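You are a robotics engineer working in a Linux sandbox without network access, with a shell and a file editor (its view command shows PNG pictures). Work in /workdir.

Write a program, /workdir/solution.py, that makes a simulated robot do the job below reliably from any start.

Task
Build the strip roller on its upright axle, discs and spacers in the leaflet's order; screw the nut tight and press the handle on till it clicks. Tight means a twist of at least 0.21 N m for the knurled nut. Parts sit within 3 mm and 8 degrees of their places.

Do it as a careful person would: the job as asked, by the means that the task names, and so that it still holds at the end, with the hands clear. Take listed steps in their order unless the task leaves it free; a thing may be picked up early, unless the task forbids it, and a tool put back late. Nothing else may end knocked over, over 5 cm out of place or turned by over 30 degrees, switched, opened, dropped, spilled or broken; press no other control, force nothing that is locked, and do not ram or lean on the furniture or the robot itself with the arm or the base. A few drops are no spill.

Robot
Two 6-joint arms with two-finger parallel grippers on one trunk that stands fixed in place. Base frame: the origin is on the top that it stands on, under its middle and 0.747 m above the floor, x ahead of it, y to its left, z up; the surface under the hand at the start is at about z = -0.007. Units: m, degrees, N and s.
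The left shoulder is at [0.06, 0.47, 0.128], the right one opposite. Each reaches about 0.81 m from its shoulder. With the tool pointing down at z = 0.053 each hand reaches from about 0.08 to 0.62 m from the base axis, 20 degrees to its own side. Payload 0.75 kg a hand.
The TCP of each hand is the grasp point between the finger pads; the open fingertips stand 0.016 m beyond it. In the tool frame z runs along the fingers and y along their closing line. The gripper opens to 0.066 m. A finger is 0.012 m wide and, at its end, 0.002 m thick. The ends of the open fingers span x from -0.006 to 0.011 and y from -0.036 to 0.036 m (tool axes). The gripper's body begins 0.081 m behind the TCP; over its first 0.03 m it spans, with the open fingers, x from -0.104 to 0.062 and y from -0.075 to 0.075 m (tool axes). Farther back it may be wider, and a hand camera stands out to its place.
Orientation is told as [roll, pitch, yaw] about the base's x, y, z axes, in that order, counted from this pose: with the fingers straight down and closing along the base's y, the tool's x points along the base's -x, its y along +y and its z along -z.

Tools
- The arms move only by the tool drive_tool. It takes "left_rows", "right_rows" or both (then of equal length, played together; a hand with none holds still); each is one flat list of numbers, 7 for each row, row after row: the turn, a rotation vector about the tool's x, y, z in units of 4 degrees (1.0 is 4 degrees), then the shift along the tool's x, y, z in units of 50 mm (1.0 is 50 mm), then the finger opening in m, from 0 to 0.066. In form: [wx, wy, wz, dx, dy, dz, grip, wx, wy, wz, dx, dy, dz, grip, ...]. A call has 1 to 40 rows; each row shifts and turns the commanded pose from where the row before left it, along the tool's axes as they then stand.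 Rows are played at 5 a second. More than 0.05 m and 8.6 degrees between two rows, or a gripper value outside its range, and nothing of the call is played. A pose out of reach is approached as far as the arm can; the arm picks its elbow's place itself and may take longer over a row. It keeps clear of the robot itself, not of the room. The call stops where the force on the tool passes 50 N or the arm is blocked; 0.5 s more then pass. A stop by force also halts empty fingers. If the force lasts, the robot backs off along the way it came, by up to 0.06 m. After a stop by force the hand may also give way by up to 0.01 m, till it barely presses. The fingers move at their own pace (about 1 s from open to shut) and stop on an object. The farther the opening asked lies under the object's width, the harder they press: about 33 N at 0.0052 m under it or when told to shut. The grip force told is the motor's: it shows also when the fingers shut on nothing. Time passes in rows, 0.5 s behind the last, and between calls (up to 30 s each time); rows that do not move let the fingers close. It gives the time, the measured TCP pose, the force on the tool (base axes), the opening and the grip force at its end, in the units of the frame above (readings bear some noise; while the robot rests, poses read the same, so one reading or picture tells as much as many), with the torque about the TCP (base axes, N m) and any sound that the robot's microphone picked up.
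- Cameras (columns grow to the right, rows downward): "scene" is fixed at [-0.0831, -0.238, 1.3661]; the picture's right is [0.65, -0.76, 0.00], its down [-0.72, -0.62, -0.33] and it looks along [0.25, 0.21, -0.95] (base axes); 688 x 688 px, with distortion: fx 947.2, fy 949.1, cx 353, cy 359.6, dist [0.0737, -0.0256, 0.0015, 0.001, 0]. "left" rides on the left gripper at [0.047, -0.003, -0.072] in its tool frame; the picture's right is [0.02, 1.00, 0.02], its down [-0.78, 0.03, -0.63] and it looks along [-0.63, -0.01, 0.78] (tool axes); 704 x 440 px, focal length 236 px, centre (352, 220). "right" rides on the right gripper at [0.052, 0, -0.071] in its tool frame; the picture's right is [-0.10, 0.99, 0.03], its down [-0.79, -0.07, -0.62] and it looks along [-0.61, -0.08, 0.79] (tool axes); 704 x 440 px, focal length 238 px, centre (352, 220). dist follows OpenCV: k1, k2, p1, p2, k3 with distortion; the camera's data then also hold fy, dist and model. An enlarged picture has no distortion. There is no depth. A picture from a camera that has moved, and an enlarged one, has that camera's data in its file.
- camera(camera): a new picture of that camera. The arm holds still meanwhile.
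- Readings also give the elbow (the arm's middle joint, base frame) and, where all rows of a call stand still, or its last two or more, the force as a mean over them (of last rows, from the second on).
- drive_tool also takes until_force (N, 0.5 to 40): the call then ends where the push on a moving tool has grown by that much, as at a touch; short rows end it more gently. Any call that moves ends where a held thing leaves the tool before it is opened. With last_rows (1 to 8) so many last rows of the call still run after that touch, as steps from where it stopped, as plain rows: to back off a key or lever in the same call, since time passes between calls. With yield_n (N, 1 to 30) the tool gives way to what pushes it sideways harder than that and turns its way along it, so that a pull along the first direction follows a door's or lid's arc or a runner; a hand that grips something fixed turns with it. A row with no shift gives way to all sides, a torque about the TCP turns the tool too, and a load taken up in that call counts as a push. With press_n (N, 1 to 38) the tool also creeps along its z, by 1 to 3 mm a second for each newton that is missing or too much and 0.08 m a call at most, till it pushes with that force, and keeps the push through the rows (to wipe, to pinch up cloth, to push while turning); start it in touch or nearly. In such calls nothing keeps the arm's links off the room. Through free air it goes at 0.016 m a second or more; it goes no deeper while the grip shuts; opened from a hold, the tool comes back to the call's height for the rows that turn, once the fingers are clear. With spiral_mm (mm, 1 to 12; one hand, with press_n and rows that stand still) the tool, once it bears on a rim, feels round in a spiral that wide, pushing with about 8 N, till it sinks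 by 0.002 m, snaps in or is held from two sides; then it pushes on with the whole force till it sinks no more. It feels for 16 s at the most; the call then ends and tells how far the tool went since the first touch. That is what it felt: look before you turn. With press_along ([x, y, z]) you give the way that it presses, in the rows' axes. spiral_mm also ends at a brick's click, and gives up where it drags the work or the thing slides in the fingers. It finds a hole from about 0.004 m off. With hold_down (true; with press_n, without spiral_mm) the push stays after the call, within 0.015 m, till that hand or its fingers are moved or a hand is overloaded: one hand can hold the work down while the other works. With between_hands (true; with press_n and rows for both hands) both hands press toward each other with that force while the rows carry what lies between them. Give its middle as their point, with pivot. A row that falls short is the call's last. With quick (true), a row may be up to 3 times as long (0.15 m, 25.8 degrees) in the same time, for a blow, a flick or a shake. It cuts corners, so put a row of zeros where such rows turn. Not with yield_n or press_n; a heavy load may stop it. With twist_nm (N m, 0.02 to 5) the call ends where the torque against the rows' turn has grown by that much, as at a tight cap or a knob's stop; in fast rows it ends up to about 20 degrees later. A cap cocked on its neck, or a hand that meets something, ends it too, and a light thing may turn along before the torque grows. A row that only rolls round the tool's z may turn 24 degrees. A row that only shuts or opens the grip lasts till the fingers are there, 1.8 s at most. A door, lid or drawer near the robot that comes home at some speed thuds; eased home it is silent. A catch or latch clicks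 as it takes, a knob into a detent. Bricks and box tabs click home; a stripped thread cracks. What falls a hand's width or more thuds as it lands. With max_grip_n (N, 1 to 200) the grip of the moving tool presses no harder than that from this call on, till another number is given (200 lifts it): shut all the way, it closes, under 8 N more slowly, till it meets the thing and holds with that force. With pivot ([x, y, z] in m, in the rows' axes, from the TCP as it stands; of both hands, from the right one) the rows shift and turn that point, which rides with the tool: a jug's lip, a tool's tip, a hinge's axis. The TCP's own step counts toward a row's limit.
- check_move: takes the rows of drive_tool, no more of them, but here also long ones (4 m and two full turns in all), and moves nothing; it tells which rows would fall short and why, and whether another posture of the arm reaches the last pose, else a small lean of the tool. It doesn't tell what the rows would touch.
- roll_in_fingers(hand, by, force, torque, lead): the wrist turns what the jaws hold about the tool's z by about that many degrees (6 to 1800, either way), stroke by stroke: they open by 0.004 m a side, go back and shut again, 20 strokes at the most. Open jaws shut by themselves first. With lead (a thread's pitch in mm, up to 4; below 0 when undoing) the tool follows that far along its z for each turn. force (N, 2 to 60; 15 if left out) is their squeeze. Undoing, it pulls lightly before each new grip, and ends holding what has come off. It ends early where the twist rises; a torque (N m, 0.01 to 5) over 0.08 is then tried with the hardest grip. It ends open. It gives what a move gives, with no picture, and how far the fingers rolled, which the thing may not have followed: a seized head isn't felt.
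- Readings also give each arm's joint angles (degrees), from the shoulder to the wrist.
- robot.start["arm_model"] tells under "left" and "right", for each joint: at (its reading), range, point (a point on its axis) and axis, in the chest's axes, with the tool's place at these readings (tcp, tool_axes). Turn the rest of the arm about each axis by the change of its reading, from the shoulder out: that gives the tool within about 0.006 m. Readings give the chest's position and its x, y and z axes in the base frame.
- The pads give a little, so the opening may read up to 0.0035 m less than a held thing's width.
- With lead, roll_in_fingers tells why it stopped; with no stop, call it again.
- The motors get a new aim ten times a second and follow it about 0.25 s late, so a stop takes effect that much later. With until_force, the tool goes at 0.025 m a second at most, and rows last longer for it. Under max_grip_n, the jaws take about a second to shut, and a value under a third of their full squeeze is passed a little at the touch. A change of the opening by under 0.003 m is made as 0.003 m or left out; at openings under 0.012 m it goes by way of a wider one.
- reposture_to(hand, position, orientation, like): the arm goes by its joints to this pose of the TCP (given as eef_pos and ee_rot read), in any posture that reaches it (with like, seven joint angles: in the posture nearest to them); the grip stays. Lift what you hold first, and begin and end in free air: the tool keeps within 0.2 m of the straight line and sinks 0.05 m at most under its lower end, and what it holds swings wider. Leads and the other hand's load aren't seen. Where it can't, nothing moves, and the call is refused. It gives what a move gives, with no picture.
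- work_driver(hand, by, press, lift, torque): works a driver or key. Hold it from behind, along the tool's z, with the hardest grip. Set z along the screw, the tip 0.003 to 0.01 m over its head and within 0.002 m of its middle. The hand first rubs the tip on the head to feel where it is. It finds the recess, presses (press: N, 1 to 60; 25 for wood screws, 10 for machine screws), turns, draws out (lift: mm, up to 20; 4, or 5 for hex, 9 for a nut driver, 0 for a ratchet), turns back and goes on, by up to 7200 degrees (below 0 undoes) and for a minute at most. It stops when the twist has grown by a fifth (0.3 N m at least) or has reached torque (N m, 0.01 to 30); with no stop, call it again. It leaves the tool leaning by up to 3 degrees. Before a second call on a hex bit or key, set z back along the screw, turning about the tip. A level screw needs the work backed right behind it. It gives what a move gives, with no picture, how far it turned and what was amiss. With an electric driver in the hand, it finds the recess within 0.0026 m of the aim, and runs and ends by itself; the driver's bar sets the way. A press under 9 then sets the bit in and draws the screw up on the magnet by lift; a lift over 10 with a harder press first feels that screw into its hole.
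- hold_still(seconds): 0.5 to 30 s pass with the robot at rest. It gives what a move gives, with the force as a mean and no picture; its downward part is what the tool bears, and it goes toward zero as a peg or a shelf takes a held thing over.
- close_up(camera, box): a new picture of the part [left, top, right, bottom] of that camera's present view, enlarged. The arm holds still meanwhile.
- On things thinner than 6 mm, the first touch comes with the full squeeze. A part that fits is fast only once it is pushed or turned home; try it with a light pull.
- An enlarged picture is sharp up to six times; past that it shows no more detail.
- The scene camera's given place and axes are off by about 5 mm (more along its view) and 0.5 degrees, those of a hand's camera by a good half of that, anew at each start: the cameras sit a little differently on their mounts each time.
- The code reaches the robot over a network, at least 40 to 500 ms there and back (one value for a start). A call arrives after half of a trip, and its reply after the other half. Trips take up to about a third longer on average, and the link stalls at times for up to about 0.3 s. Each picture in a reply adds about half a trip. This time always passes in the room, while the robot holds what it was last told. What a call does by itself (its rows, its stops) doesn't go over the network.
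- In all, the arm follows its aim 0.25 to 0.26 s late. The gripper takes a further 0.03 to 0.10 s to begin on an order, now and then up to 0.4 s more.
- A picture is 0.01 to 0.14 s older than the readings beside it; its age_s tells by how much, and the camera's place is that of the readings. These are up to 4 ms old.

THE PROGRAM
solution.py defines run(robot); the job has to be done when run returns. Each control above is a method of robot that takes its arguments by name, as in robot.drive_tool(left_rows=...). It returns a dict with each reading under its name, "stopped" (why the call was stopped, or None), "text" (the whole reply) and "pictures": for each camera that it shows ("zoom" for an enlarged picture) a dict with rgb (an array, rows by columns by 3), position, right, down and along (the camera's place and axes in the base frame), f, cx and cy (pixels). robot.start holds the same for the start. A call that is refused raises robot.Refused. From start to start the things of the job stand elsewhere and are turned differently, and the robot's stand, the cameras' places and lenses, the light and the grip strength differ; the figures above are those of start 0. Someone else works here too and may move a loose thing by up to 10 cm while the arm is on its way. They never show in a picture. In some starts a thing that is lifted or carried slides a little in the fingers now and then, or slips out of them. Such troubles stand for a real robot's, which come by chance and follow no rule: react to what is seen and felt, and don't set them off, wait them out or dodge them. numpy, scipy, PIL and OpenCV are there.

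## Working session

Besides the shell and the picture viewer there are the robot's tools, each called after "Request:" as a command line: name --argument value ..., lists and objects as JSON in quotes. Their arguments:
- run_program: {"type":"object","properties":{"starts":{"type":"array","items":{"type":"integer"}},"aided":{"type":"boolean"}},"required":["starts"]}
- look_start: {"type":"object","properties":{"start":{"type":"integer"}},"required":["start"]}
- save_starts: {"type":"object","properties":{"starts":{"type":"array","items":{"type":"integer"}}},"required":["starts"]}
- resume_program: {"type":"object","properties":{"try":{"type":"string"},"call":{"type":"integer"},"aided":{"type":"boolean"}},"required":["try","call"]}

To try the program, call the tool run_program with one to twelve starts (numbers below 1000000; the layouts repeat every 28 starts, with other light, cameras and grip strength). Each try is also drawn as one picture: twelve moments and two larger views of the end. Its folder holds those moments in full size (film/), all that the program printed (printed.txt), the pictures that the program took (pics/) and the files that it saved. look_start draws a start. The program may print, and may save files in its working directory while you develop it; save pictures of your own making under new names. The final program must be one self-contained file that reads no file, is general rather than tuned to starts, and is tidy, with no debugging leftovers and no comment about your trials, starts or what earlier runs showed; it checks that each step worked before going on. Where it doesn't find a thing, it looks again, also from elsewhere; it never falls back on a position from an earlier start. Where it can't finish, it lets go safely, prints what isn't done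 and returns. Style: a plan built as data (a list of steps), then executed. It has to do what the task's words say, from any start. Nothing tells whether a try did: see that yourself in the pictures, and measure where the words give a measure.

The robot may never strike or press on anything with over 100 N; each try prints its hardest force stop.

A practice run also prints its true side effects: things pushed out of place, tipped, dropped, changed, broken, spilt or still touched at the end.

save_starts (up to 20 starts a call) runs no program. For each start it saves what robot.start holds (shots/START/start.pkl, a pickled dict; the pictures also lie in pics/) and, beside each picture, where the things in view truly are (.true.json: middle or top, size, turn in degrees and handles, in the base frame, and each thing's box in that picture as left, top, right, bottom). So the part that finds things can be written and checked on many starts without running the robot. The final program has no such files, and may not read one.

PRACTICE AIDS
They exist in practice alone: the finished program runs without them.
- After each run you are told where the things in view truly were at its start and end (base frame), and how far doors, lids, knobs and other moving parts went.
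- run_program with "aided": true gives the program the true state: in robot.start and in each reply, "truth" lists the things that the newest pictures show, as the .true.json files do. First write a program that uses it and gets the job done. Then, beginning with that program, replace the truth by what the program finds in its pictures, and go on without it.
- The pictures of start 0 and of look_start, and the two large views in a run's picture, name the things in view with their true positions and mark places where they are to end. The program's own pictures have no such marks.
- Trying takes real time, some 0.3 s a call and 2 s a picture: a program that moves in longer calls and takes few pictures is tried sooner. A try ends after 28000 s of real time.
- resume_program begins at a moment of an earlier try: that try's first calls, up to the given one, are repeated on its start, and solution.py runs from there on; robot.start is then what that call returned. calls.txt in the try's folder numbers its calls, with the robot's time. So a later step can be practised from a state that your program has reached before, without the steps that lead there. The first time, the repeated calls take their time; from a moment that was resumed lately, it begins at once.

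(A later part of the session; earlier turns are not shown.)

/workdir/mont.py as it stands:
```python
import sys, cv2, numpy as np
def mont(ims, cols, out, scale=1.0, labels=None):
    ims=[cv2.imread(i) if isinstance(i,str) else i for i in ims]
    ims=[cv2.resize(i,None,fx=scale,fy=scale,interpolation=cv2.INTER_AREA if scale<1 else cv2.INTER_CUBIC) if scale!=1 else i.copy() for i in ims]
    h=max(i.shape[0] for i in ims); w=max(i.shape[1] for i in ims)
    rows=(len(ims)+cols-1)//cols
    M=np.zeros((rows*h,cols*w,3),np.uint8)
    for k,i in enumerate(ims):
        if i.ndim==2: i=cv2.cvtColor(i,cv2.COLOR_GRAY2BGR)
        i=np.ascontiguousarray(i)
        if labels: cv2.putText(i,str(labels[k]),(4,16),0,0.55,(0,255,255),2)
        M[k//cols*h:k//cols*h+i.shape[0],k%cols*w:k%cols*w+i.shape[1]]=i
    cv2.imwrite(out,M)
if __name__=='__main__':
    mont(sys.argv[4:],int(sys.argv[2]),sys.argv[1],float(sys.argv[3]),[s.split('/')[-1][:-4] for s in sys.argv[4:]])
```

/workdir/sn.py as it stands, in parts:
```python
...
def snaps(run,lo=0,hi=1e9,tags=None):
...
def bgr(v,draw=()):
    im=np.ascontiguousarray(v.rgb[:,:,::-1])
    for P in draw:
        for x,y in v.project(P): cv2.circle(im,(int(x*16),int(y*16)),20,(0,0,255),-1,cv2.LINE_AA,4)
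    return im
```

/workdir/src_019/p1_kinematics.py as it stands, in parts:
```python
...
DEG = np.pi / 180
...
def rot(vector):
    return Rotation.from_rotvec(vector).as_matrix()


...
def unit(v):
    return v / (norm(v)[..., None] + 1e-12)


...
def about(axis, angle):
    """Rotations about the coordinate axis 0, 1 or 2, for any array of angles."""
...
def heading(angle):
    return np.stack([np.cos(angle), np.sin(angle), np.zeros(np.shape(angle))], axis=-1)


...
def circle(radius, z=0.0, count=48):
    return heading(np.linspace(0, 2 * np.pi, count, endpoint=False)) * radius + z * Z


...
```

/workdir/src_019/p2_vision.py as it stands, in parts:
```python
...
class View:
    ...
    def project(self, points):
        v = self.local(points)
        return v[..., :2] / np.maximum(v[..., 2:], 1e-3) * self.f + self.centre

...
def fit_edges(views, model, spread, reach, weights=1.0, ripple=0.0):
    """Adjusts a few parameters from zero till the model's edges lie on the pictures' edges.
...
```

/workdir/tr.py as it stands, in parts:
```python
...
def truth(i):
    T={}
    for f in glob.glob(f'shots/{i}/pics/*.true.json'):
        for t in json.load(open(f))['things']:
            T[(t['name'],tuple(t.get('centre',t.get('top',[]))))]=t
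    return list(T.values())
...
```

```bash
cd /workdir && cat src/p8_assembly.py
```

```text
# ----------------------------------------------------------------------------- the job

THREAD_PITCH = 0.0012
STROKE_STEP = 4 * DEG
RUNNING_GRIP = 16
SNUG_TWIST = 0.13
TIGHT_TWISTS = (0.33, 0.33, 0.33, 0.3, 0.28, 0.26, 0.24, 0.23)  # less is asked where the pads slip first
PRESS_FORCES = (8, 14, 20, 25, 30, 34, 38, 41)
SLACK = {"nut": 0.025, "handle": 0.018}  # how far over their seats these may stand before they are fastened


class Assembly(Handling):
    """The steps of the job. Each raises Trouble unless it has worked, and can then be tried again."""

    def __init__(self, robot):
        super().__init__(robot)
        self.misses = 0

    # Fetching a part

    def axle_target(self, kind):
        """The places that a part has to reach at the axle, and the axes that it may have there."""
        axle = self.axle
        lowest = max(-0.045, axle.levels[-1] + 0.01 - axle.length)
        places = axle.tip + self.half_height(kind) * Z + np.vstack([circle(0.02, 0.025, 4), lowest * Z])
        return places, axle.axes @ about(2, QUARTERS if SHAPES[kind].square else ALL_ROUND)

    def find_bore(self, part):
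        """Looks at the handle's ends, and turns its axes so that the bore is at their lower end."""
        for end in (-1, 1, -1, 1):
            out = end * part.R[:, 2]
            hand = self.go_to_see(self.hands, part.p + self.half_height(part.kind) * out, 0.14,
                                  lambda sight, _: np.where(sight @ out < -0.45, -sight @ (out + Z), -np.inf))
            if hand:
                view = self.check_place(hand, part)
                face = part.p + end * self.half_height(part.kind) * part.R[:, 2]
                darkness = bore_darkness(view, self.map.scale, face, part.R)
                say('bore', end, darkness)  #DBG
                if not 0.1 < darkness < 0.25:
                    part.R = part.R if (darkness > 0.1) == (end < 0) else part.R @ FLIP
                    return
        raise Trouble("the handle's bore is not to be seen")

    def fetch(self, kind):
        """Gives a hand that holds a part of this kind so that it can put it on the axle."""
        target, hand = self.axle_target(kind), self.active
        if hand and hand.load:
            self.check_load(hand)
            if self.best_turn(hand, hand.load, target, self.obstacles())[1] > 0 and self.misses % 4 < 3:
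                return hand
            self.misses += 1
            self.set_down(hand, self.free_spots(kind))
        if not self.map.loose(kind):
            self.search(kind)
        if kind == "handle":
            self.find_bore(self.map.loose(kind)[0])
        grasp = self.best_grasp(self.map.loose(kind), target)
        if grasp.merit < 3 * LEAST_MERIT:
            self.hand_over(kind, grasp.merit + LEAST_MERIT)
            grasp = self.best_grasp(self.map.loose(kind), target)
        if grasp.merit < -0.01:
            raise Trouble(f"no hand can take a {kind} to the axle")
        self.pick(grasp)
        return grasp.hand

    def hand_over(self, kind, least):
        """Moves a part to a place from where it is easier to take to the axle, if there is one."""
        best = None
        for spot in self.free_spots(kind):
            onward = self.best_grasp([spot], self.axle_target(kind)).merit
            if onward > least:
                grasp = self.best_grasp(self.map.loose(kind), self.table_target(spot))
                if grasp.merit > least:
                    best, least = (grasp, spot), min(onward, grasp.merit)
            if least > 5 * LEAST_MERIT:
                break
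        if best:
            self.pick(best[0])
            self.set_down(best[0].hand, itertools.chain([best[1]], self.free_spots(kind)))

    # Putting it on the axle

    def on_axle(self, hand, height, turn):
        """The tool's pose with its part on the axle's line, the part's lower face that far over the tip."""
        up = self.axle.up
        middle = self.axle.tip + np.multiply.outer(height + self.half_height(hand.load.kind), up)
        return hand.load.tool_pose(middle, swing(turn[:, 2], up) @ turn)

    def viewpoint(self, hand, p, R, side):
        """Joint angles to one side of a pose over the axle, at which the camera sees the axle's thread."""
        level = np.array([side * R[:, 1], np.cross(R[:, 1], Z), Z])
        offsets = box_points([0.01, -0.06, -0.06], [0.06, 0.04, 0.02], 0.01)
        places = p + offsets @ level
        q, thread = hand.inverse(places, R), self.axle.tip - np.outer([0.003, 0.012, 0.022], Z)
        good = hand.has_in_view((thread - places[:, None]) @ R).all(axis=1) & (self.obstacles().clearance(hand, q) > 0.018)
        return q[good][np.argsort(norm((offsets[good] - 0.038 * X) * [2, 1, 1]))[:1]]

    def line_up(self, hand):
        """Looks at the axle from two sides, and brings the held part right over its tip."""
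        axle = self.axle
        turn = self.best_turn(hand, hand.load, self.axle_target(hand.load.kind), self.obstacles())[0]
        views = []
        for side in (1, -1):
            for q in self.viewpoint(hand, *self.on_axle(hand, 0.025, turn), side):
                self.travel(hand, q, CLOSE_BY if views else FAR_ROUND)
                views += [hand.look(around(axle.tip - 0.02 * Z, 0.035))] + ([] if axle.stack else [hand.look()])
        before = axle.tip  #DBG
        found = bool(views) and any(axle.fit(views, reach) > 0.5 for reach in (0.004, 0.008, 0.014)[:1 if axle.stack else 3])
        for view in views: snap('axle', view, foot=axle.foot, tip=axle.tip)  #DBG
        say('  axle', found, len(views), (axle.tip - before) * 1e3, axle.tip * 1e3, axle.up[:2] / DEG)  #DBG
        if not found and not axle.stack:
            raise Trouble("the axle's tip is not to be seen")
        self.travel(hand, hand.inverse(*self.on_axle(hand, 0.018, turn)), CLOSE_BY)
        self.check_load(hand)
        return turn

    def thread(self, hand, turn):
        """Lowers the held part over the tip, and on as far as the hand can go with it."""
        axle, load = self.axle, hand.load
        aside = 0.0015 * heading(2.4 * self.misses) * (self.misses > 1)
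        (above, below), R = self.on_axle(hand, np.array([0.004, -0.012]), turn)
        hand.settle(above + aside, R, [0.0007, 0.0007, 0.002])
        hand.heard_click = False
        hand.move(below + aside, R, speed=0.1, touching=True)
        say('  lower', (hand.pose[0] - below) * 1e3, hand.force, hand.lead / DEG)  #DBG
        self.check_load(hand)
        p, R = load.part_pose(*hand.pose)
        mouth = p - self.half_height(load.kind) * R[:, 2] - axle.tip
        if mouth[2] > -0.005 or norm(mouth[:2]) > 0.005 or angle_between(R[:, 2], axle.up) > 15 * DEG:
            self.misses += 1
            raise Trouble(f"the {load.kind} did not go over the axle's tip")
        heights = np.linspace(-0.012, axle.levels[-1] + 0.001 - axle.length, 60)
        path = hand.inverse(*self.on_axle(hand, heights, turn))
        room = Obstacles(axle.tip[None], -1.0).clearance(hand, path, fine=True, width=OPEN)
        room = np.minimum(room, self.obstacles(axle=False).clearance(hand, path, fine=True))
        p, R = hand.forward(path[np.sum(np.minimum.accumulate(room[1:]) > 0.012)])
        for _ in range(3):
            if not hand.move(p, R, speed=0.2, touching=True, until_force=18):
                break
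        say('  lower', (axle.tip - load.part_pose(p, R)[0])[2] * 1e3, (hand.pose[0] - p) * 1e3, hand.force, hand.lead / DEG)  #DBG

    def way_out(self, hand, p, R):
        """The place to which open fingers can draw back in a straight line from around the axle."""
        back = -unit((R[:, 2] - 0.2 * R[:, 0]) * [1, 1, 0])
        places = p + np.array([[0.06, 0.01], [0.045, 0.005], [0.015, 0.05], [-0.055, 0.01], [0, 0.012]]) @ [back, Z]
        q = hand.inverse(np.linspace(p, places, 4)[1:], R)
        room = self.obstacles(axle=False).clearance(hand, q).min(axis=0)
        return places[np.argmax(np.minimum(room, 0.012))]

    def back_off(self, hand, kind):
        """Opens the fingers and takes them away from the axle."""
        hand.relax()
        hand.grip(self.opening_for(kind))
        hand.load = None
        hand.move(self.way_out(hand, *hand.pose), hand.pose[1])

    def sight_on_axle(self, hand, kind, seat, slack=0.0):
        """How far over a given seat a hand's camera sees a part on the axle, or None if it sees none."""
        axle, shape = self.axle, SHAPES[kind]
        seat = seat + self.half_height(kind) * axle.up
        view = hand.look(around(seat + slack / 2 * Z, np.hypot(shape.radius, shape.height / 2) + 0.008 + slack / 2))
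        places = seat + box_points(-0.002 * Z, (0.002 + slack) * Z, 0.001)
        turns = axle.axes @ about(2, np.arange(-40, 50, 10) * DEG if shape.square else [0])
        (p, R, _), = seek_part([view], kind, axle.scale, places, turns)
        p, R, support = fit_part([view], kind, axle.scale, p, R, 0.002, np.diag([0.0001, 0.0001, 0.003]),
                                 [0.1 * Z] * shape.square)
        snap('seat', view, kind=kind, p=p, R=R, scale=axle.scale); say('  seat', (p - seat) * 1e3, support, rotvec(R @ axle.axes.T)[2] / DEG)  #DBG
        rise = (p - seat)[2]
        return rise if support > 0.5 and -0.0035 < rise < 0.0035 + slack else None

    def take_note_of(self, kind, hand=None):
        """Whether the next part has come to rest on the axle; if so, it is counted in."""
        axle, slack = self.axle, SLACK.get(kind, 0.0)
        for _ in range(3):
            hand = hand or self.go_to_see(self.hands, axle.top + self.half_height(kind) * Z, 0.15,
                                          lambda sight, _: -np.abs(sight[:, 2] + 0.45), 0.045)
            rise = self.sight_on_axle(hand, kind, axle.top, slack) if hand else None
            if rise is not None:
                correction = axle.gap + (0.0 if slack else 0.4 * rise)
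                axle.foot, axle.tip = axle.foot + correction * Z, axle.tip + correction * Z
                axle.stack.append(kind)
                axle.gap, self.misses, self.tried = rise if slack else 0.0, 0, []
                return True
            hand = None
        return False

    def slide_on(self, kind):
        while self.lost:
            lost, last_seen = self.lost.pop()
            if lost == kind and norm((last_seen - self.axle.tip)[:2]) < 0.05 and self.take_note_of(kind):
                return
            self.search(lost, last_seen)
        hand = self.fetch(kind)
        self.thread(hand, self.line_up(hand))
        self.lost.append((kind, self.axle.tip))
        self.back_off(hand, kind)
        if not self.take_note_of(kind, hand):
            raise Trouble(f"the {kind} is not to be seen on its seat")
        self.lost.pop()

    # Fastening

    def stroke_poses(self, yaws, lean):
        """The tool's poses as it follows the nut from one heading through the others."""
        nut = Part("nut", self.axle.top + (0.0015 - self.half_height("nut")) * Z)
        p, R = self.grasp_pose(nut, yaws, lean)
        return p + np.outer((yaws - yaws[0]) / (2 * np.pi) * THREAD_PITCH, Z), R

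    def widest_stroke(self):
        """The hand, headings and lean with which the nut can be turned farthest in one go."""
        obstacles, strokes = self.obstacles(axle=False), []
        for hand, lean in itertools.product(self.hands, LEANS[LEANS >= 0]):
            yaws = bearing_of(self.axle.tip - hand.shoulder) + np.arange(160 * DEG, -161 * DEG, -STROKE_STEP)
            q = hand.inverse(*self.stroke_poses(yaws, lean))
            runs, count = ndimage.label((obstacles.clearance(hand, q) > 0.015) & (q[:, 2] > 45 * DEG))
            strokes += [(hand, yaws[runs == k + 1], lean) for k in range(count)]
        if not any(len(stroke[1]) > 5 for stroke in strokes):
            raise Trouble("no hand has room to turn the nut")
        return max(strokes, key=lambda stroke: len(stroke[1]))

    def strokes(self, kind, from_middle=False):
        """Sets the open fingers around the nut time after time; yields the hand and a clockwise stroke."""
        axle = self.axle
        hand, yaws, lean = self.widest_stroke()
        say('strokes', hand.name, yaws[[0, -1]] / DEG, lean / DEG)  #DBG
        p, R = self.stroke_poses(yaws, lean)
        hand.opening, middle = self.opening_for(kind), len(yaws) // 2
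        self.travel(hand, hand.inverse(self.way_out(hand, p[middle], R[middle]), R[middle]))
        self.descend(hand, p[middle], R[middle])
        yaws = yaws[middle:middle + 6] if from_middle else yaws
        while True:
            path = hand.inverse(*self.stroke_poses(yaws, lean))
            hand.follow(path[norm(path - hand.q).argmin()::-1], speed=1.3)
            axle.gap += self.sight_on_axle(hand, kind, axle.top - 2 * self.half_height(kind) * axle.up) or 0.0
            p, R = self.stroke_poses(yaws, lean)
            hand.settle(p[0], R[0], [0.002, 0.002, 0.0015])
            yield hand, hand.inverse(p, R)
            hand.grip(self.opening_for(kind))

    def screw_down(self, kind):
        """Runs the nut down its thread with a light grip, till it is snug or sinks no more."""
        gaps = []
        for hand, path in self.strokes(kind):
            gaps += [self.axle.gap] * len(path)
            a_turn = int(2 * np.pi / STROKE_STEP)
            if len(gaps) > a_turn + len(path) and gaps[-1] > gaps[-a_turn - len(path)] - THREAD_PITCH / 3:
                break
            hand.grip(0.0, RUNNING_GRIP)
            if hand.follow(path, speed=1.3, touching=True, twist_nm=SNUG_TWIST):
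                break
            say('stroke', self.axle.gap * 1e3, hand.width * 1e3, (hand.pose[0] - hand.forward(path[-1])[0]) * 1e3, hand.force, hand.torque * 100, tru(self.robot, 'nut'))  #DBG
        self.back_off(hand, kind)
        if self.axle.gap > 0.003:
            raise Trouble(f"the {kind} has not run down its thread")

    def tighten(self, kind):
        """Turns the nut slowly with a firm grip, in short strokes, till it holds against the twist."""
        for twist, (hand, path) in zip(TIGHT_TWISTS, self.strokes(kind, from_middle=True)):
            hand.grip(0.0)
            tight = hand.follow(path, speed=0.25, touching=True, twist_nm=twist)
            say('tight', tight, twist, hand.width * 1e3, norm(path - hand.q).argmin(), hand.force, hand.torque * 100, tru(self.robot, 'nut'))  #DBG
            if tight:
                break
        self.back_off(hand, kind)
        if not tight:
            raise Trouble(f"the {kind} does not get tight")

    def press_pose(self):
        """The hand and pose that put the shut fingertips on the handle, in the arm's stiffest plane."""
        obstacles, choices = self.obstacles(axle=False), []
        for hand, lean in itertools.product(self.hands, np.arange(10, 66, 5) * DEG):
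            R = attitude(bearing_of(self.axle.top - hand.shoulder), lean)
            p = self.axle.top - R @ (TIP + 0.007 * X)
            merit = merit_of(hand, hand.inverse(p + np.outer([0, 0.035], Z), R), obstacles, 0.0)
            choices.append((merit - 0.005 * abs(lean - BEST_LEAN), hand, p, R))
        return max(choices, key=lambda choice: choice[0])[1:]

    def press_home(self, kind):
        """Presses on the handle harder and harder till it clicks."""
        if any(hand.heard_click for hand in self.hands) and self.axle.gap < 0.003:
            return
        hand, p, R = self.press_pose()
        hand.opening, hand.heard_click = 0.0, False
        self.travel(hand, hand.inverse(p + 0.035 * Z, R))
        hand.settle(p + 0.006 * Z, R, [0.001, 0.001, 0.002])
        hand.move(p - 0.004 * Z, R, speed=0.1, touching=True)
        say('press', hand.name, hand.q / DEG, (hand.pose[0] - p) * 1e3, hand.force)  #DBG
        extra = np.zeros(3)
        for force in PRESS_FORCES:
            drift = hand.pose[0] - p
            if hand.heard_click or norm(drift[:2]) > 0.009 or -drift[2] > self.axle.gap + 0.008 or norm(hand.force) > 44:
                break
            hand.push(p + drift[2] * Z, R, extra - force * Z)
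            extra += 0.4 * np.clip(hand.force - force * Z, -6, 6)
            say('push', force, (hand.pose[0] - p) * 1e3, rotvec(hand.pose[1] @ R.T) / DEG, hand.force, hand.lead / DEG)  #DBG
        hand.relax()
        hand.move(p + 0.035 * Z, R)
        if not hand.heard_click:
            raise Trouble(f"the {kind} did not click")

    # Getting out of trouble

    def recover(self):
        """Takes the working hand out into free air."""
        hand = self.active
        if hand is None:
            return
        hand.relax()
        p, R = hand.pose
        at_axle = norm((p - self.axle.tip)[:2]) < 0.03
        if not self.feel_load(hand):
            if at_axle:
                self.back_off(hand, "disc")
            elif p[2] < self.map.table + 0.05:
                hand.move(p + 0.04 * Z, R)
        elif at_axle:
            hand.move(*self.on_axle(hand, 0.025, hand.load.part_pose(p, R)[1]), speed=0.2)

    def leave(self):
        """Sets down whatever is still held, and takes the hands clear."""
        hand = self.active
        if hand and self.feel_load(hand):
            self.set_down(hand, self.free_spots(hand.load.kind))
        self.park()


# ----------------------------------------------------------------------------- the plan

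ATTEMPTS = 8


@dataclass(frozen=True)
class Step:
    action: str
    kind: str

    def __str__(self):
        return f"{self.action.replace('_', ' ')} {self.kind}"


def make_plan(spacers):
    rings = ["collar", "disc"] + [kind for spacer in spacers for kind in (spacer, "disc")] + ["collar"]
    return [Step("slide_on", kind) for kind in rings] + [
        Step("slide_on", "nut"), Step("screw_down", "nut"), Step("tighten", "nut"),
        Step("slide_on", "handle"), Step("press_home", "handle")]


def execute(job, plan, troubles):
    """Carries the steps out in their order; gives those that are left."""
    for done, step in enumerate(plan):
        for _ in range(ATTEMPTS):
            try:
                getattr(job, step.action)(step.kind)
                break
            except troubles as trouble:
                print(f"{step}: {trouble}")
                oops(job)  #DBG
                with contextlib.suppress(*troubles):
                    job.recover()
        else:
            return plan[done:]
        save(job, 's%d' % (21 - len(plan) + done))  #DBG
    return []


def run(robot):
    troubles = (Trouble, robot.Refused)
    for _ in range(2):
        job = Assembly(robot)
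        try:
            job.survey()
            plan = make_plan(job.read_leaflet())
            break
        except troubles as trouble:
            print(f"Looking the table over: {trouble}")
            oops(job)  #DBG
    else:
        print("Not done: the whole roller.")
        return
    left = execute(job, plan, troubles)
    with contextlib.suppress(*troubles):
        job.leave()
    print("Not done: " + ", ".join(map(str, left)) if left else "The strip roller is built.")
```

```bash
cd /workdir && cat dbg.py xf.py build.sh ed.py lg.sh show.py sn.py st.py tr.py; ls runs | tail -15; df -h . | tail -1
```

```text
import pickle, time, traceback
np.set_printoptions(precision=1,suppress=True,linewidth=200)
LOG=open('log.txt','w') if __name__!='soldbg' else None; SNAP=[]; CALLS=[0,0.0]
def say(*a): print('%d %.0fs'%tuple(CALLS),*[round(float(x),2) if isinstance(x,(float,np.floating)) else x for x in a],file=LOG,flush=True)
def snap(tag,view,**k):
    pic=dict(view.picture); pic['rgb']=cv2.imencode('.png',pic['rgb'])[1]
    with open('snap.pkl','ab') as f: pickle.dump(dict(tag=tag,call=CALLS[0],cam=view.carrier.name,errors=view.carrier.errors.copy(),white=view.carrier.white,width=view.width,pic=pic,**k),f)
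class Rec:
    def __init__(s,r): s.r=r; s.truth=[]; s.start=r.start; s.Refused=r.Refused; pickle.dump(dict(r.start),open('start.pkl','wb'))
    def __getattr__(s,n):
        def f(**k):
            r=getattr(s.r,n)(**k); CALLS[0]+=1; CALLS[1]=r.get('clock',CALLS[1])
            extra=[l for l in r['text'].split('\n') if l and not l.startswith(('left_','right_','chest','clock','left joints','right joints','truth','stops so far'))]
            if n not in('camera','close_up') and (extra or r['stopped']): say(n,extra)
            if 'truth' in r: s.truth=r['truth']
            return r
        return f
class Pk(pickle.Pickler):
    def persistent_id(s,o):
        if isinstance(o,Rec): return 'robot'
        if isinstance(o,type) and globals().get(o.__name__) is o and o.__module__==__name__: return o.__name__
def save(w,name):
    v=w.views
    if name!='s0': w.views=[]
    else:
        for x in v: x.__dict__.pop('tones',None); x.__dict__.pop('fingers',None)
    with open(f'{name}.pkl','wb') as f: Pk(f).dump(w)
    say('saved',name); w.views=v
def restore(path,robot):
    class U(pickle.Unpickler):
        def persistent_load(s,i): return robot if i=='robot' else globals()[i]
    return U(open(path,'rb')).load()
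def moved(*a):
    with open('moves.pkl','ab') as f: pickle.dump(a,f)
def oops(w):
    say('EXC',' | '.join(l.strip() for l in traceback.format_exc().split('\n') if not set(l)<=set(' ~^'))[-(250 if 'Trouble' in traceback.format_exc()[-300:] else 700):]); save(w,'exc')
def resume(robot,run,name):
    robot=Rec(robot); w=restore(f'/workdir/runs/{run}/{name}.pkl',robot)
    for h in w.hands: h.note(robot.start)
    robot.start=pickle.load(open(f'/workdir/runs/{run}/start.pkl','rb')); pickle.dump(robot.start,open('start.pkl','wb'))
    return robot,w
def tru(robot,name):
    T=getattr(robot,'truth',[]); T=T.get('things',[]) if isinstance(T,dict) else T
    return [(t.get('centre'),t.get('yaw',t.get('turn')),t.get('tilt')) for t in T if name in t['name']]

_run=run
def run(robot):
    t=time.time()
    try: _run(Rec(robot))
    except Exception: say('CRASH',traceback.format_exc()[-900:]); raise
    say('finished',time.time()-t,time.process_time())
#!/bin/sh
cd /workdir && cat src/p*.py | grep -v '#DBG$' > sol.py && cat src/p*.py dbg.py $1 > solution.py && python3 -m py_compile solution.py sol.py
def sub(f,a,b,n=1):
    import glob
    f=f if '.' in f else glob.glob(f'/workdir/src/{f}*.py')[0]
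    s=open(f).read(); assert a in s,(f,a); assert n==0 or s.count(a)==n,(f,a,s.count(a)); open(f,'w').write(s.replace(a,b))
def between(f,a,b,new):
    import glob
    f=f if '.' in f else glob.glob(f'/workdir/src/{f}*.py')[0]
    s=open(f).read(); assert s.count(a)==1,(f,a,s.count(a)); i=s.index(a); j=s.index(b,i+1) if b else len(s); open(f,'w').write(s[:i]+new+s[j:])
#!/bin/sh
# lg.sh RUN lo hi
awk -v a=$2 -v b=$3 '$1>=a && $1<=b' runs/$1/log.txt | grep -v "saved" | sed 's/EXC .*Trouble: /EXC /; s/EXC .*NoWay: /EXC /; s/  */ /g; s/\[ /[/g; s/array//g' | cut -d' ' -f1,3- | cut -c1-${4:-150}
"""show.py RUN:lo:hi[:tag,tag] ...  -> v/a.png"""
from sn import *
P=[]
for a in sys.argv[1:]:
    run,lo,hi,*tags=a.split(':')
    P+=[d for d in snaps(run,int(lo),int(hi)) if (d['tag'] in tags[0] if tags else d['tag']!='scene')]
P=P[:25]
def dr(d):
    if 'kind' in d and 'R' in d: return [outline(d['v'],d['scale']*SHAPES[d['kind']].hull@d['R'].T+d['p'],60)[0]]
    if 'tip' in d: return [np.linspace(d['foot'],d['tip'],60)]
    return []
n=len(P)
mont([bgr(d['v'],dr(d)) for d in P],2 if n<5 else 3 if n<10 else 4 if n<17 else 5,'v/a.png',0.7 if n<5 else 0.55 if n<10 else 0.45 if n<17 else 0.4,['%d %s %s'%(d['call'],d['tag'],d.get('kind','')) for d in P])
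from sol import *
import pickle, sys, glob
from mont import mont
from cs import aimed
np.set_printoptions(precision=2,suppress=True,linewidth=200)
def snaps(run,lo=0,hi=1e9,tags=None):
    run=glob.glob(f'runs/{run}*')[0]
    st=pickle.load(open(run+'/start.pkl','rb')); out=[]
    with open(run+'/snap.pkl','rb') as f:
        while True:
            try: d=pickle.load(f)
            except EOFError: break
            if not lo<=d['call']<=hi or tags and d['tag'] not in tags: continue
            c=SceneCamera(st) if d['cam']=='scene' else Arm(d['cam'],st)
            c.errors,c.white,c.width=d['errors'],d['white'],d['width']
            pic=dict(d['pic']); pic['rgb']=cv2.imdecode(pic['rgb'],1)
            d['v']=View(c,pic); out.append(d)
    return out
def bgr(v,draw=()):
    im=np.ascontiguousarray(v.rgb[:,:,::-1])
    for P in draw:
        for x,y in v.project(P): cv2.circle(im,(int(x*16),int(y*16)),20,(0,0,255),-1,cv2.LINE_AA,4)
    return im
"""load saved job states offline: from st import *; w=state('018_start32','s0')"""
import os,sys,pickle,time,types,glob,numpy as np
os.chdir('/workdir/dry')
m=types.ModuleType('drymod'); sys.modules['drymod']=m; G=m.__dict__
exec(compile(''.join(open(f).read() for f in sorted(glob.glob('/workdir/src/p*.py'))+['/workdir/dbg.py']),'solution.py','exec'),G); globals().update({k:v for k,v in G.items() if not k.startswith('__')})
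os.chdir('/workdir')
G['snap']=lambda *a,**k:None; G['save']=lambda *a:None; G['moved']=lambda *a:None; G['LOG']=sys.stdout
from mont import mont
def state(run,name): return restore(f'/workdir/runs/{run}/{name}.pkl',None)
def bgr(v,draw=()):
    im=np.ascontiguousarray(v.rgb[:,:,::-1])
    for P in draw:
        for x,y in np.clip(v.project(P),-9,2000): cv2.circle(im,(int(x*16),int(y*16)),12,(0,0,255),-1,cv2.LINE_AA,4)
    return im
import json,glob,collections,pickle,numpy as np
def truth(i):
    T={}
    for f in glob.glob(f'shots/{i}/pics/*.true.json'):
        for t in json.load(open(f))['things']:
            T[(t['name'],tuple(t.get('centre',t.get('top',[]))))]=t
    return list(T.values())
if __name__=='__main__':
    A=collections.defaultdict(list)
    for i in range(28):
        T=truth(i)
        s=pickle.load(open(f'shots/{i}/start.pkl','rb'))
        print(i,dict(collections.Counter(t['name'][:6] for t in T)), s['pictures']['scene']['position'].round(2), round(s['pictures']['scene']['f']))
        for t in T: A[t['name']].append(t)
    for n,L in A.items():
        c=np.array([t['centre'] for t in L]); z=np.array([t['size'] for t in L])
        print(n,len(L),c.min(0),c.max(0),z.min(0),z.max(0),set(t['tilt'] for t in L), set(k for t in L for k in t))
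018_start33
018_start35
018_start52
019_start56
019_start57
019_start58
019_start59
019_start60
019_start61
019_start62
019_start63
019_start64
019_start65
019_start66
019_start67
/dev/vda        252G  9.8G   72G  12% /
```

View /workdir/start0/pics/000_scene.png

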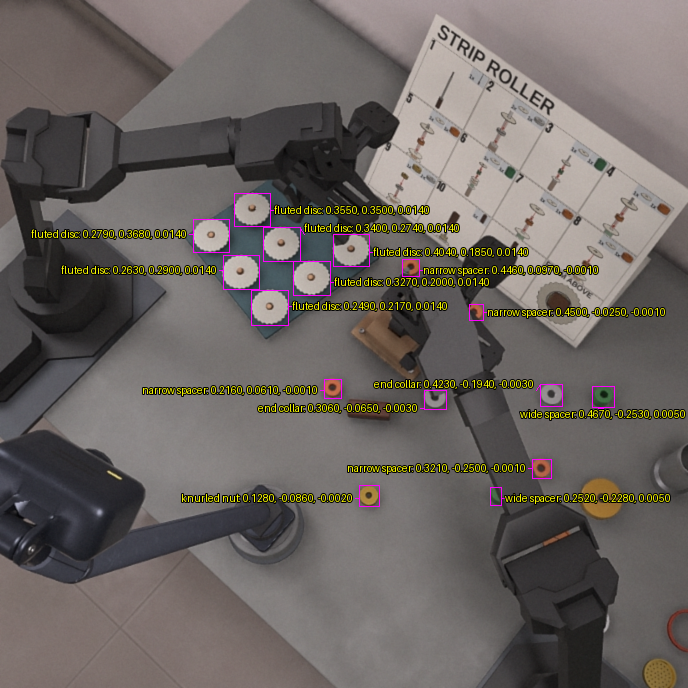

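```bash
cd /workdir && export OMP_NUM_THREADS=1 OPENBLAS_NUM_THREADS=1 && ./lg.sh 019_start61 120 260 130 | head -70
```

```text
123 calibrated left 13 [0.5 1.4 3.5] 0.99 -4.72
156 calibrated right 13 [0.5 1.4 3.7] 0.99 -5.26
156 pick collar [482.3 -13.9 -1.3] right 40.0 25.0 9.22
158 place [0.4 0.1 -0.4] 0.95
165 place [0.3 -0.2 0.2] 0.95
165 at [0.4 1.3 0. ] [-7.4 -8.6 2.3]
169 load [0.1 0.1 -0.1] [-0.1 0.1 0. ] 0.79 30.3
175 axle True 4 [1.1 0.6 0. ] [357.1 -9.4 249.5] [-0.1 0. ]
177 load [-0.1 0. 0.2] [0.2 0.1 -0.1] 0.77 30.3
179 lower [0.3 0.2 -0.6] [9.6 12. 4.2] [0.2 -0.5 0.2 0. 0.2 0. ]
180 load [0. -0. -0.] [0.1 0. -0. ] 0.76 30.3
181 lower 91.14 [-0.1 -0.6 2.2] [1.3 2.3 3.3] [-0.3 0.9 0.3 0.4 -0.1 -0.3]
185 seat [-0.1 0.1 -3.3] 0.51 0.0
185 pick disc [331.6 148. 15.1] left 40.0 35.0 17.67
188 place [0.3 -0.2 -0.1] 0.92
192 place [0.7 0.4 -0.3] 0.93
192 at [0.5 -0.8 0.5] [-2.7 7.8 1.2]
196 load [0.4 0.3 -1.4] [0.4 2.9 -0.3] 0.95 53.6
200 axle True 2 [-0.1 -0.3 0. ] [357. -9.7 248.2] [-0.1 0. ]
202 load [0.1 -0.1 -0.2] [-0.3 0.1 0.2] 0.96 53.6
205 lower [1.1 1.1 -0.7] [8.2 -10.4 3.4] [-0.4 -0.6 0.5 -0.2 -0.4 0.1]
206 load [0.1 -0.1 0. ] [0.1 -0.2 -0.1] 0.92 53.6
207 lower 104.41 [-1. 0.7 2.7] [0.5 -0.8 3.9] [-0.1 1. 0.3 -0.8 -0.2 1.4]
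211 seat [-0. -0. 0.6] 0.87 0.0
211 pick wide spacer [406. -113.4 6.6] right 70.0 25.0 12.26
214 place [0.2 0.4 -0.3] 0.99
219 place [-0. -0.5 0.1] 0.98
219 at [-0.6 0. -0.2] [-8. -5.4 2.3]
223 load [-0.1 0.1 -0. ] [0.1 -0. -0. ] 0.99 24.4
227 axle True 2 [0.1 0.3 0. ] [357.1 -9.4 248.4] [-0. 0.]
229 load [-0. -0. 0.1] [0. 0.1 -0. ] 0.99 24.4
238 lower [1.5 -0.9 0.6] [8.4 13.6 5.7] [-0.1 -0.3 0.2 -0.2 0.2 0.3]
239 load [-0. 0. 0.1] [-0. -0.4 0. ] 0.97 24.4
240 lower 81.76 [1.1 -0.9 4.8] [1.8 2. 3.1] [0.5 1. 0.4 -0.3 -0. 1. ]
244 seat [0.2 0. -0. ] 0.9 0.0
244 pick disc [255.3 132.9 15.1] right 90.0 35.0 19.78
246 place [-0.1 -0.6 -0.1] 0.96
257 place [0.2 0.9 -0.4] 0.91
257 at [-0.4 -0.1 -0.1] [-4.4 -8. -0.4]
```

```bash
cd /workdir && export OMP_NUM_THREADS=1 OPENBLAS_NUM_THREADS=1 && grep -n " load " runs/019_start61/log.txt | sed 's/  */ /g' | awk '{print}' | python3 -c "
import sys,re
for l in sys.stdin:
    v=[float(x) for x in re.findall(r'-?\d+\.\d*',l.split('load')[1])]
    if abs(v[4])>8 or v[6]<.6: print(l.strip())
"; python3 - <<'E'
from sn import *
import collections
for s in range(56,68):
    L=snaps(f'019_start{s}',tags=['load','place','seat'])
    print(s,dict(collections.Counter((d['tag'],d['kind'][:4]) for d in L if d['kind'] in('disc','collar'))))
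E
```

```text
140:500 983s load [ 8.3 -0.5 -0.4] [-1.3 52.7 0.3] 0.84 52.9
56 {('place', 'coll'): 4, ('load', 'coll'): 6, ('seat', 'coll'): 2, ('place', 'disc'): 14, ('load', 'disc'): 21, ('seat', 'disc'): 7}
57 {('place', 'coll'): 9, ('load', 'coll'): 9, ('seat', 'coll'): 3, ('place', 'disc'): 14, ('load', 'disc'): 21, ('seat', 'disc'): 7}
58 {('place', 'coll'): 4, ('load', 'coll'): 6, ('seat', 'coll'): 6, ('place', 'disc'): 14, ('load', 'disc'): 21, ('seat', 'disc'): 7}
59 {('place', 'coll'): 4, ('load', 'coll'): 6, ('seat', 'coll'): 5, ('place', 'disc'): 14, ('load', 'disc'): 21, ('seat', 'disc'): 7}
60 {('place', 'coll'): 12, ('load', 'coll'): 3, ('seat', 'coll'): 1, ('place', 'disc'): 14, ('load', 'disc'): 24, ('seat', 'disc'): 7}
61 {('place', 'coll'): 2, ('load', 'coll'): 3, ('seat', 'coll'): 1, ('place', 'disc'): 15, ('load', 'disc'): 21, ('seat', 'disc'): 12}
62 {('place', 'coll'): 4, ('load', 'coll'): 6, ('seat', 'coll'): 3, ('place', 'disc'): 14, ('load', 'disc'): 24, ('seat', 'disc'): 7}
63 {('place', 'coll'): 5, ('load', 'coll'): 6, ('seat', 'coll'): 2, ('place', 'disc'): 14, ('load', 'disc'): 21, ('seat', 'disc'): 7}
64 {('place', 'coll'): 2, ('load', 'coll'): 3, ('seat', 'coll'): 2, ('place', 'disc'): 14, ('load', 'disc'): 21, ('seat', 'disc'): 9}
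65 {('place', 'coll'): 4, ('load', 'coll'): 6, ('seat', 'coll'): 2, ('place', 'disc'): 18, ('load', 'disc'): 21, ('seat', 'disc'): 7}
66 {('place', 'coll'): 4, ('load', 'coll'): 6, ('seat', 'coll'): 2, ('place', 'disc'): 14, ('load', 'disc'): 21, ('seat', 'disc'): 7}
67 {('place', 'coll'): 4, ('load', 'coll'): 6, ('seat', 'coll'): 4, ('place', 'disc'): 14, ('load', 'disc'): 21, ('seat', 'disc'): 7}
```

```bash
cd /workdir && export OMP_NUM_THREADS=1 OPENBLAS_NUM_THREADS=1 && python3 show.py 019_start61:484:520 019_start61:158:186:place,load,seat && ./lg.sh 019_start61 480 560 140
```

```text
481 lower [0. 0.2 -1.3] [6.2 11.4 4.9] [-0.2 -0.7 0.5 -0.2 -0.2 0.3]
482 load [-0. -0. 0.] [-0.1 0. 0.1] 1.0 24.1
483 lower 65.41 [0.9 -0.2 1.4] [1.8 0.3 3.1] [0.4 0.5 0.7 -0.2 -0.4 0.9]
487 seat [0.1 0. -0.8] 0.87 0.0
487 pick disc [302.5 293.3 15.1] left 210.0 35.0 17.49
490 place [-0.4 -0.6 -0.1] 0.9
496 place [-0.9 -0.5 -0.3] 0.95
496 at [0.1 0.6 0.2] [7.7 -3.8 -4.4]
500 load [8.3 -0.5 -0.4] [-1.3 52.7 0.3] 0.84 52.9
505 axle True 2 [-0.1 -0.4 0. ] [356.8 -9.6 248.3] [-0.1 -0.1]
507 load [-1.3 0.4 1.6] [0.1 0.2 -2.2] 0.97 52.9
510 lower [-0.1 -0.1 1.9] [0.6 -1. 3.6] [-0.2 0.9 0.3 0.2 0.2 -0.2]
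511 load [-0.2 0.1 0.2] [0. -0. -0.3] 0.94 52.9
512 drive_tool ["stopped in row 10 (left hand): the force on the tool changed by as much as was asked; the commanded pose now lies on the ro
513 drive_tool ["stopped in row 8 (left hand): the force on the tool changed by as much as was asked; the commanded pose now lies on the row
514 drive_tool ["stopped in row 8 (left hand): the force on the tool changed by as much as was asked; the commanded pose now lies on the row
514 lower 56.99 [-1.3 0.3 45.9] [0.5 2.7 -0.2] [-0. 0. 0. -0. -0. -0.]
517 seat [0. 0. -2.] 0.0 0.0
519 seat [0. 0. -1.7] 0.25 0.0
521 seat [-0. 0. -1.8] 0.39 0.0
521 EXC the disc is not to be seen on its seat
523 seat [-0. 0. -1.7] 0.29 0.0
525 seat [0. 0. -2.3] 0.33 0.0
527 seat [-0. -0. -2.4] 0.41 0.0
537 search disc [(([226.8, 283.2, -2.8]), 0.87), (([80.6, -525.2, -2.8]), 0.82), (([415.7, 130.6, -2.8]), 0.79), (([258.2, 97.4, -2.8]), 0.7
539 seek [226.8 283.2 -2.8] [224.3 278.2 17.2] 0.97
541 found [224.9 279. 15.7] [-3.7 2.4 99.9] 0.95
541 pick disc [225.4 279.3 15.1] left 220.0 35.0 13.38
543 place [-0.3 0.2 -0. ] 0.92
548 place [-1. -0.8 -0.3] 0.88
548 at [0.2 0.2 0.5] [3.7 -3.4 -4.2]
552 load [1.2 0.2 -1.1] [-0.5 3.6 0.3] 0.77 53.6
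556 axle False 2 [0. 0. 0.] [356.8 -9.6 248.3] [-0.1 -0.1]
558 load [0.3 0.2 -0.6] [1. -0.8 -0.8] 0.92 53.6
```

View /workdir/v/a.png

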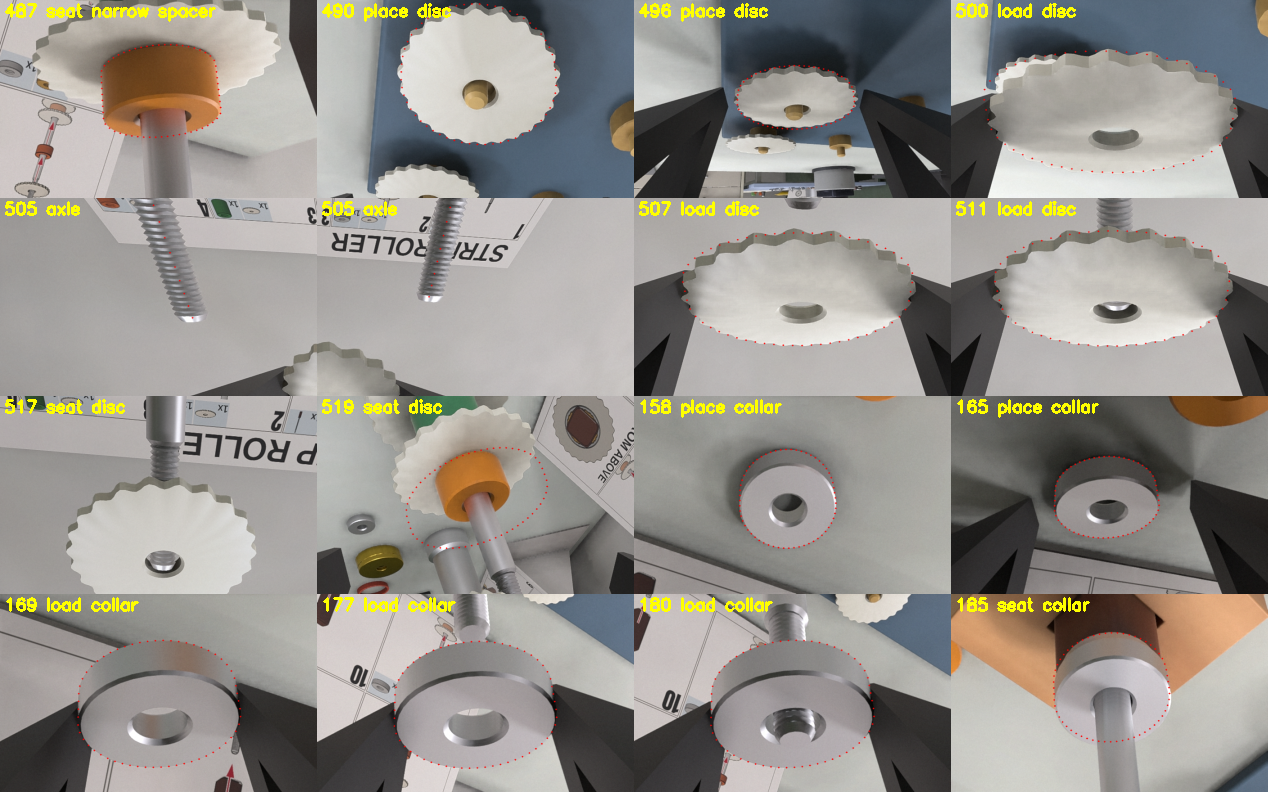

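```bash
cd /workdir && export OMP_NUM_THREADS=1 OPENBLAS_NUM_THREADS=1 && python3 - <<'E'
from tr import *
A=collections.defaultdict(list)
for i in range(28):
    T=truth(i); S={}
    for t in T: S.setdefault(t['name'],[]).append(t['size'])
    if 'fluted disc' in S:
        d=np.mean(S['fluted disc'],axis=0)
        for n in S: A[n].append(np.mean(S[n],axis=0)/d[0]*55)
        A['abs'].append(d*1e3)
for n in A: print(n,len(A[n]),np.mean(A[n],axis=0).round(2),np.std(A[n],axis=0).round(2))
E
cat > t40.py <<'E'
# fit tooth geometry on close views
from sn import *
def geo(view,p,R,rt,rv,h,rb):
    eye=(view.c-p)@R; s=np.sign(eye[2])
    k=np.arange(48); corners=heading(k*2*np.pi/48)*np.where(k%2,rv,rt)[:,None]
    nxt=np.roll(corners,-1,0)
    pts=np.vstack([corners+(nxt-corners)*t for t in(.3,.7)]); tan=np.vstack([nxt-corners]*2)
    return pts,tan,s,eye
def fit(view,p,R,scale,free,reach=0.0015):
    def pose(x): return p+x[:3], rot(x[3:6])@R
    def body(x,near,s):
        pts,tan,_,_=geo(view,p,R,.0275,.0258+x[6],0,0)
        b=circle(.0063+x[8],0,32); h=(.005+x[7])/2
        return scale*np.vstack([pts+s*h*Z,pts[near]-s*h*Z,b+s*(h+x[9])*Z]),np.vstack([tan,tan[near],np.cross(Z,b)])
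    def model(v,x):
        c,C=pose(x); pts,tan,s,eye=geo(v,c,C,.0275,.0258,0,0)
        near=np.sum(unit(pts)*unit((eye-pts)*[1,1,0]),1)>.55
        B,T=body(x,near,s); P=B@C.T+c
        n=unit((v.project(P+1e-3*T@C.T)-v.project(P))[:,::-1]*[1,-1])
        def place(y):
            c,C=pose(y); return body(y,near,s)[0]@C.T+c
        return place,n
    x,sup=fit_edges([view],model,[.003]*3+[.1]*3+[free]*4,reach)
    return x,sup,pose(x),model(view,x)[0](x)
if __name__=='__main__':
  out=[];ims=[]
  for s in (56,58,62,63):
    for d in snaps(f'019_start{s}',0,420,tags=['load','place']):
        if d['kind']!='disc': continue
        best=max((fit(d['v'],d['p'],d['R']@about(2,a*DEG),d['scale'],1e-6) for a in np.arange(0,15,3)),key=lambda r:r[1])
        x,sup,(p,R),P=fit(d['v'],*best[2],d['scale'],1e-3,.0008)
        out.append(np.r_[d['tag']=='load',x[6:]*1e3,sup,best[1]])
        if len(ims)<4 and len(out)%3==0: ims.append(bgr(d['v'],[P]))
  out=np.array(out)
  for k in (0,1):
      o=out[(out[:,0]==k)&(out[:,5]>.75)]; print(k,len(o),np.median(o,0),o.std(0))
  mont(ims,2,'v/a.png',.9,['']*4)
E
python3 t40.py
```

```text
end collar 28 [31.76 31.76  7.85] [0.24 0.24 0.35]
fluted disc 28 [55.   55.    4.96] [0.   0.   0.23]
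wide spacer 28 [25.74 25.74 23.8 ] [0.35 0.35 0.39]
narrow spacer 28 [25.74 25.74 11.78] [0.35 0.35 0.29]
knurled nut 28 [27.73 27.73 10.78] [0.28 0.28 0.3 ]
abs 28 [55.54 55.54  5.  ] [2.57 2.57 0.  ]
roller handle 1 [25. 25. 61.] [0. 0. 0.]
0 36 [ 0.   -0.42 -2.78 -0.18  1.37  0.97  0.61] [0.   0.04 0.41 0.13 0.17 0.02 0.03]
1 44 [ 1.   -0.45 -2.81 -0.14  1.36  0.85  0.58] [0.   0.03 0.02 0.02 0.02 0.06 0.05]
```

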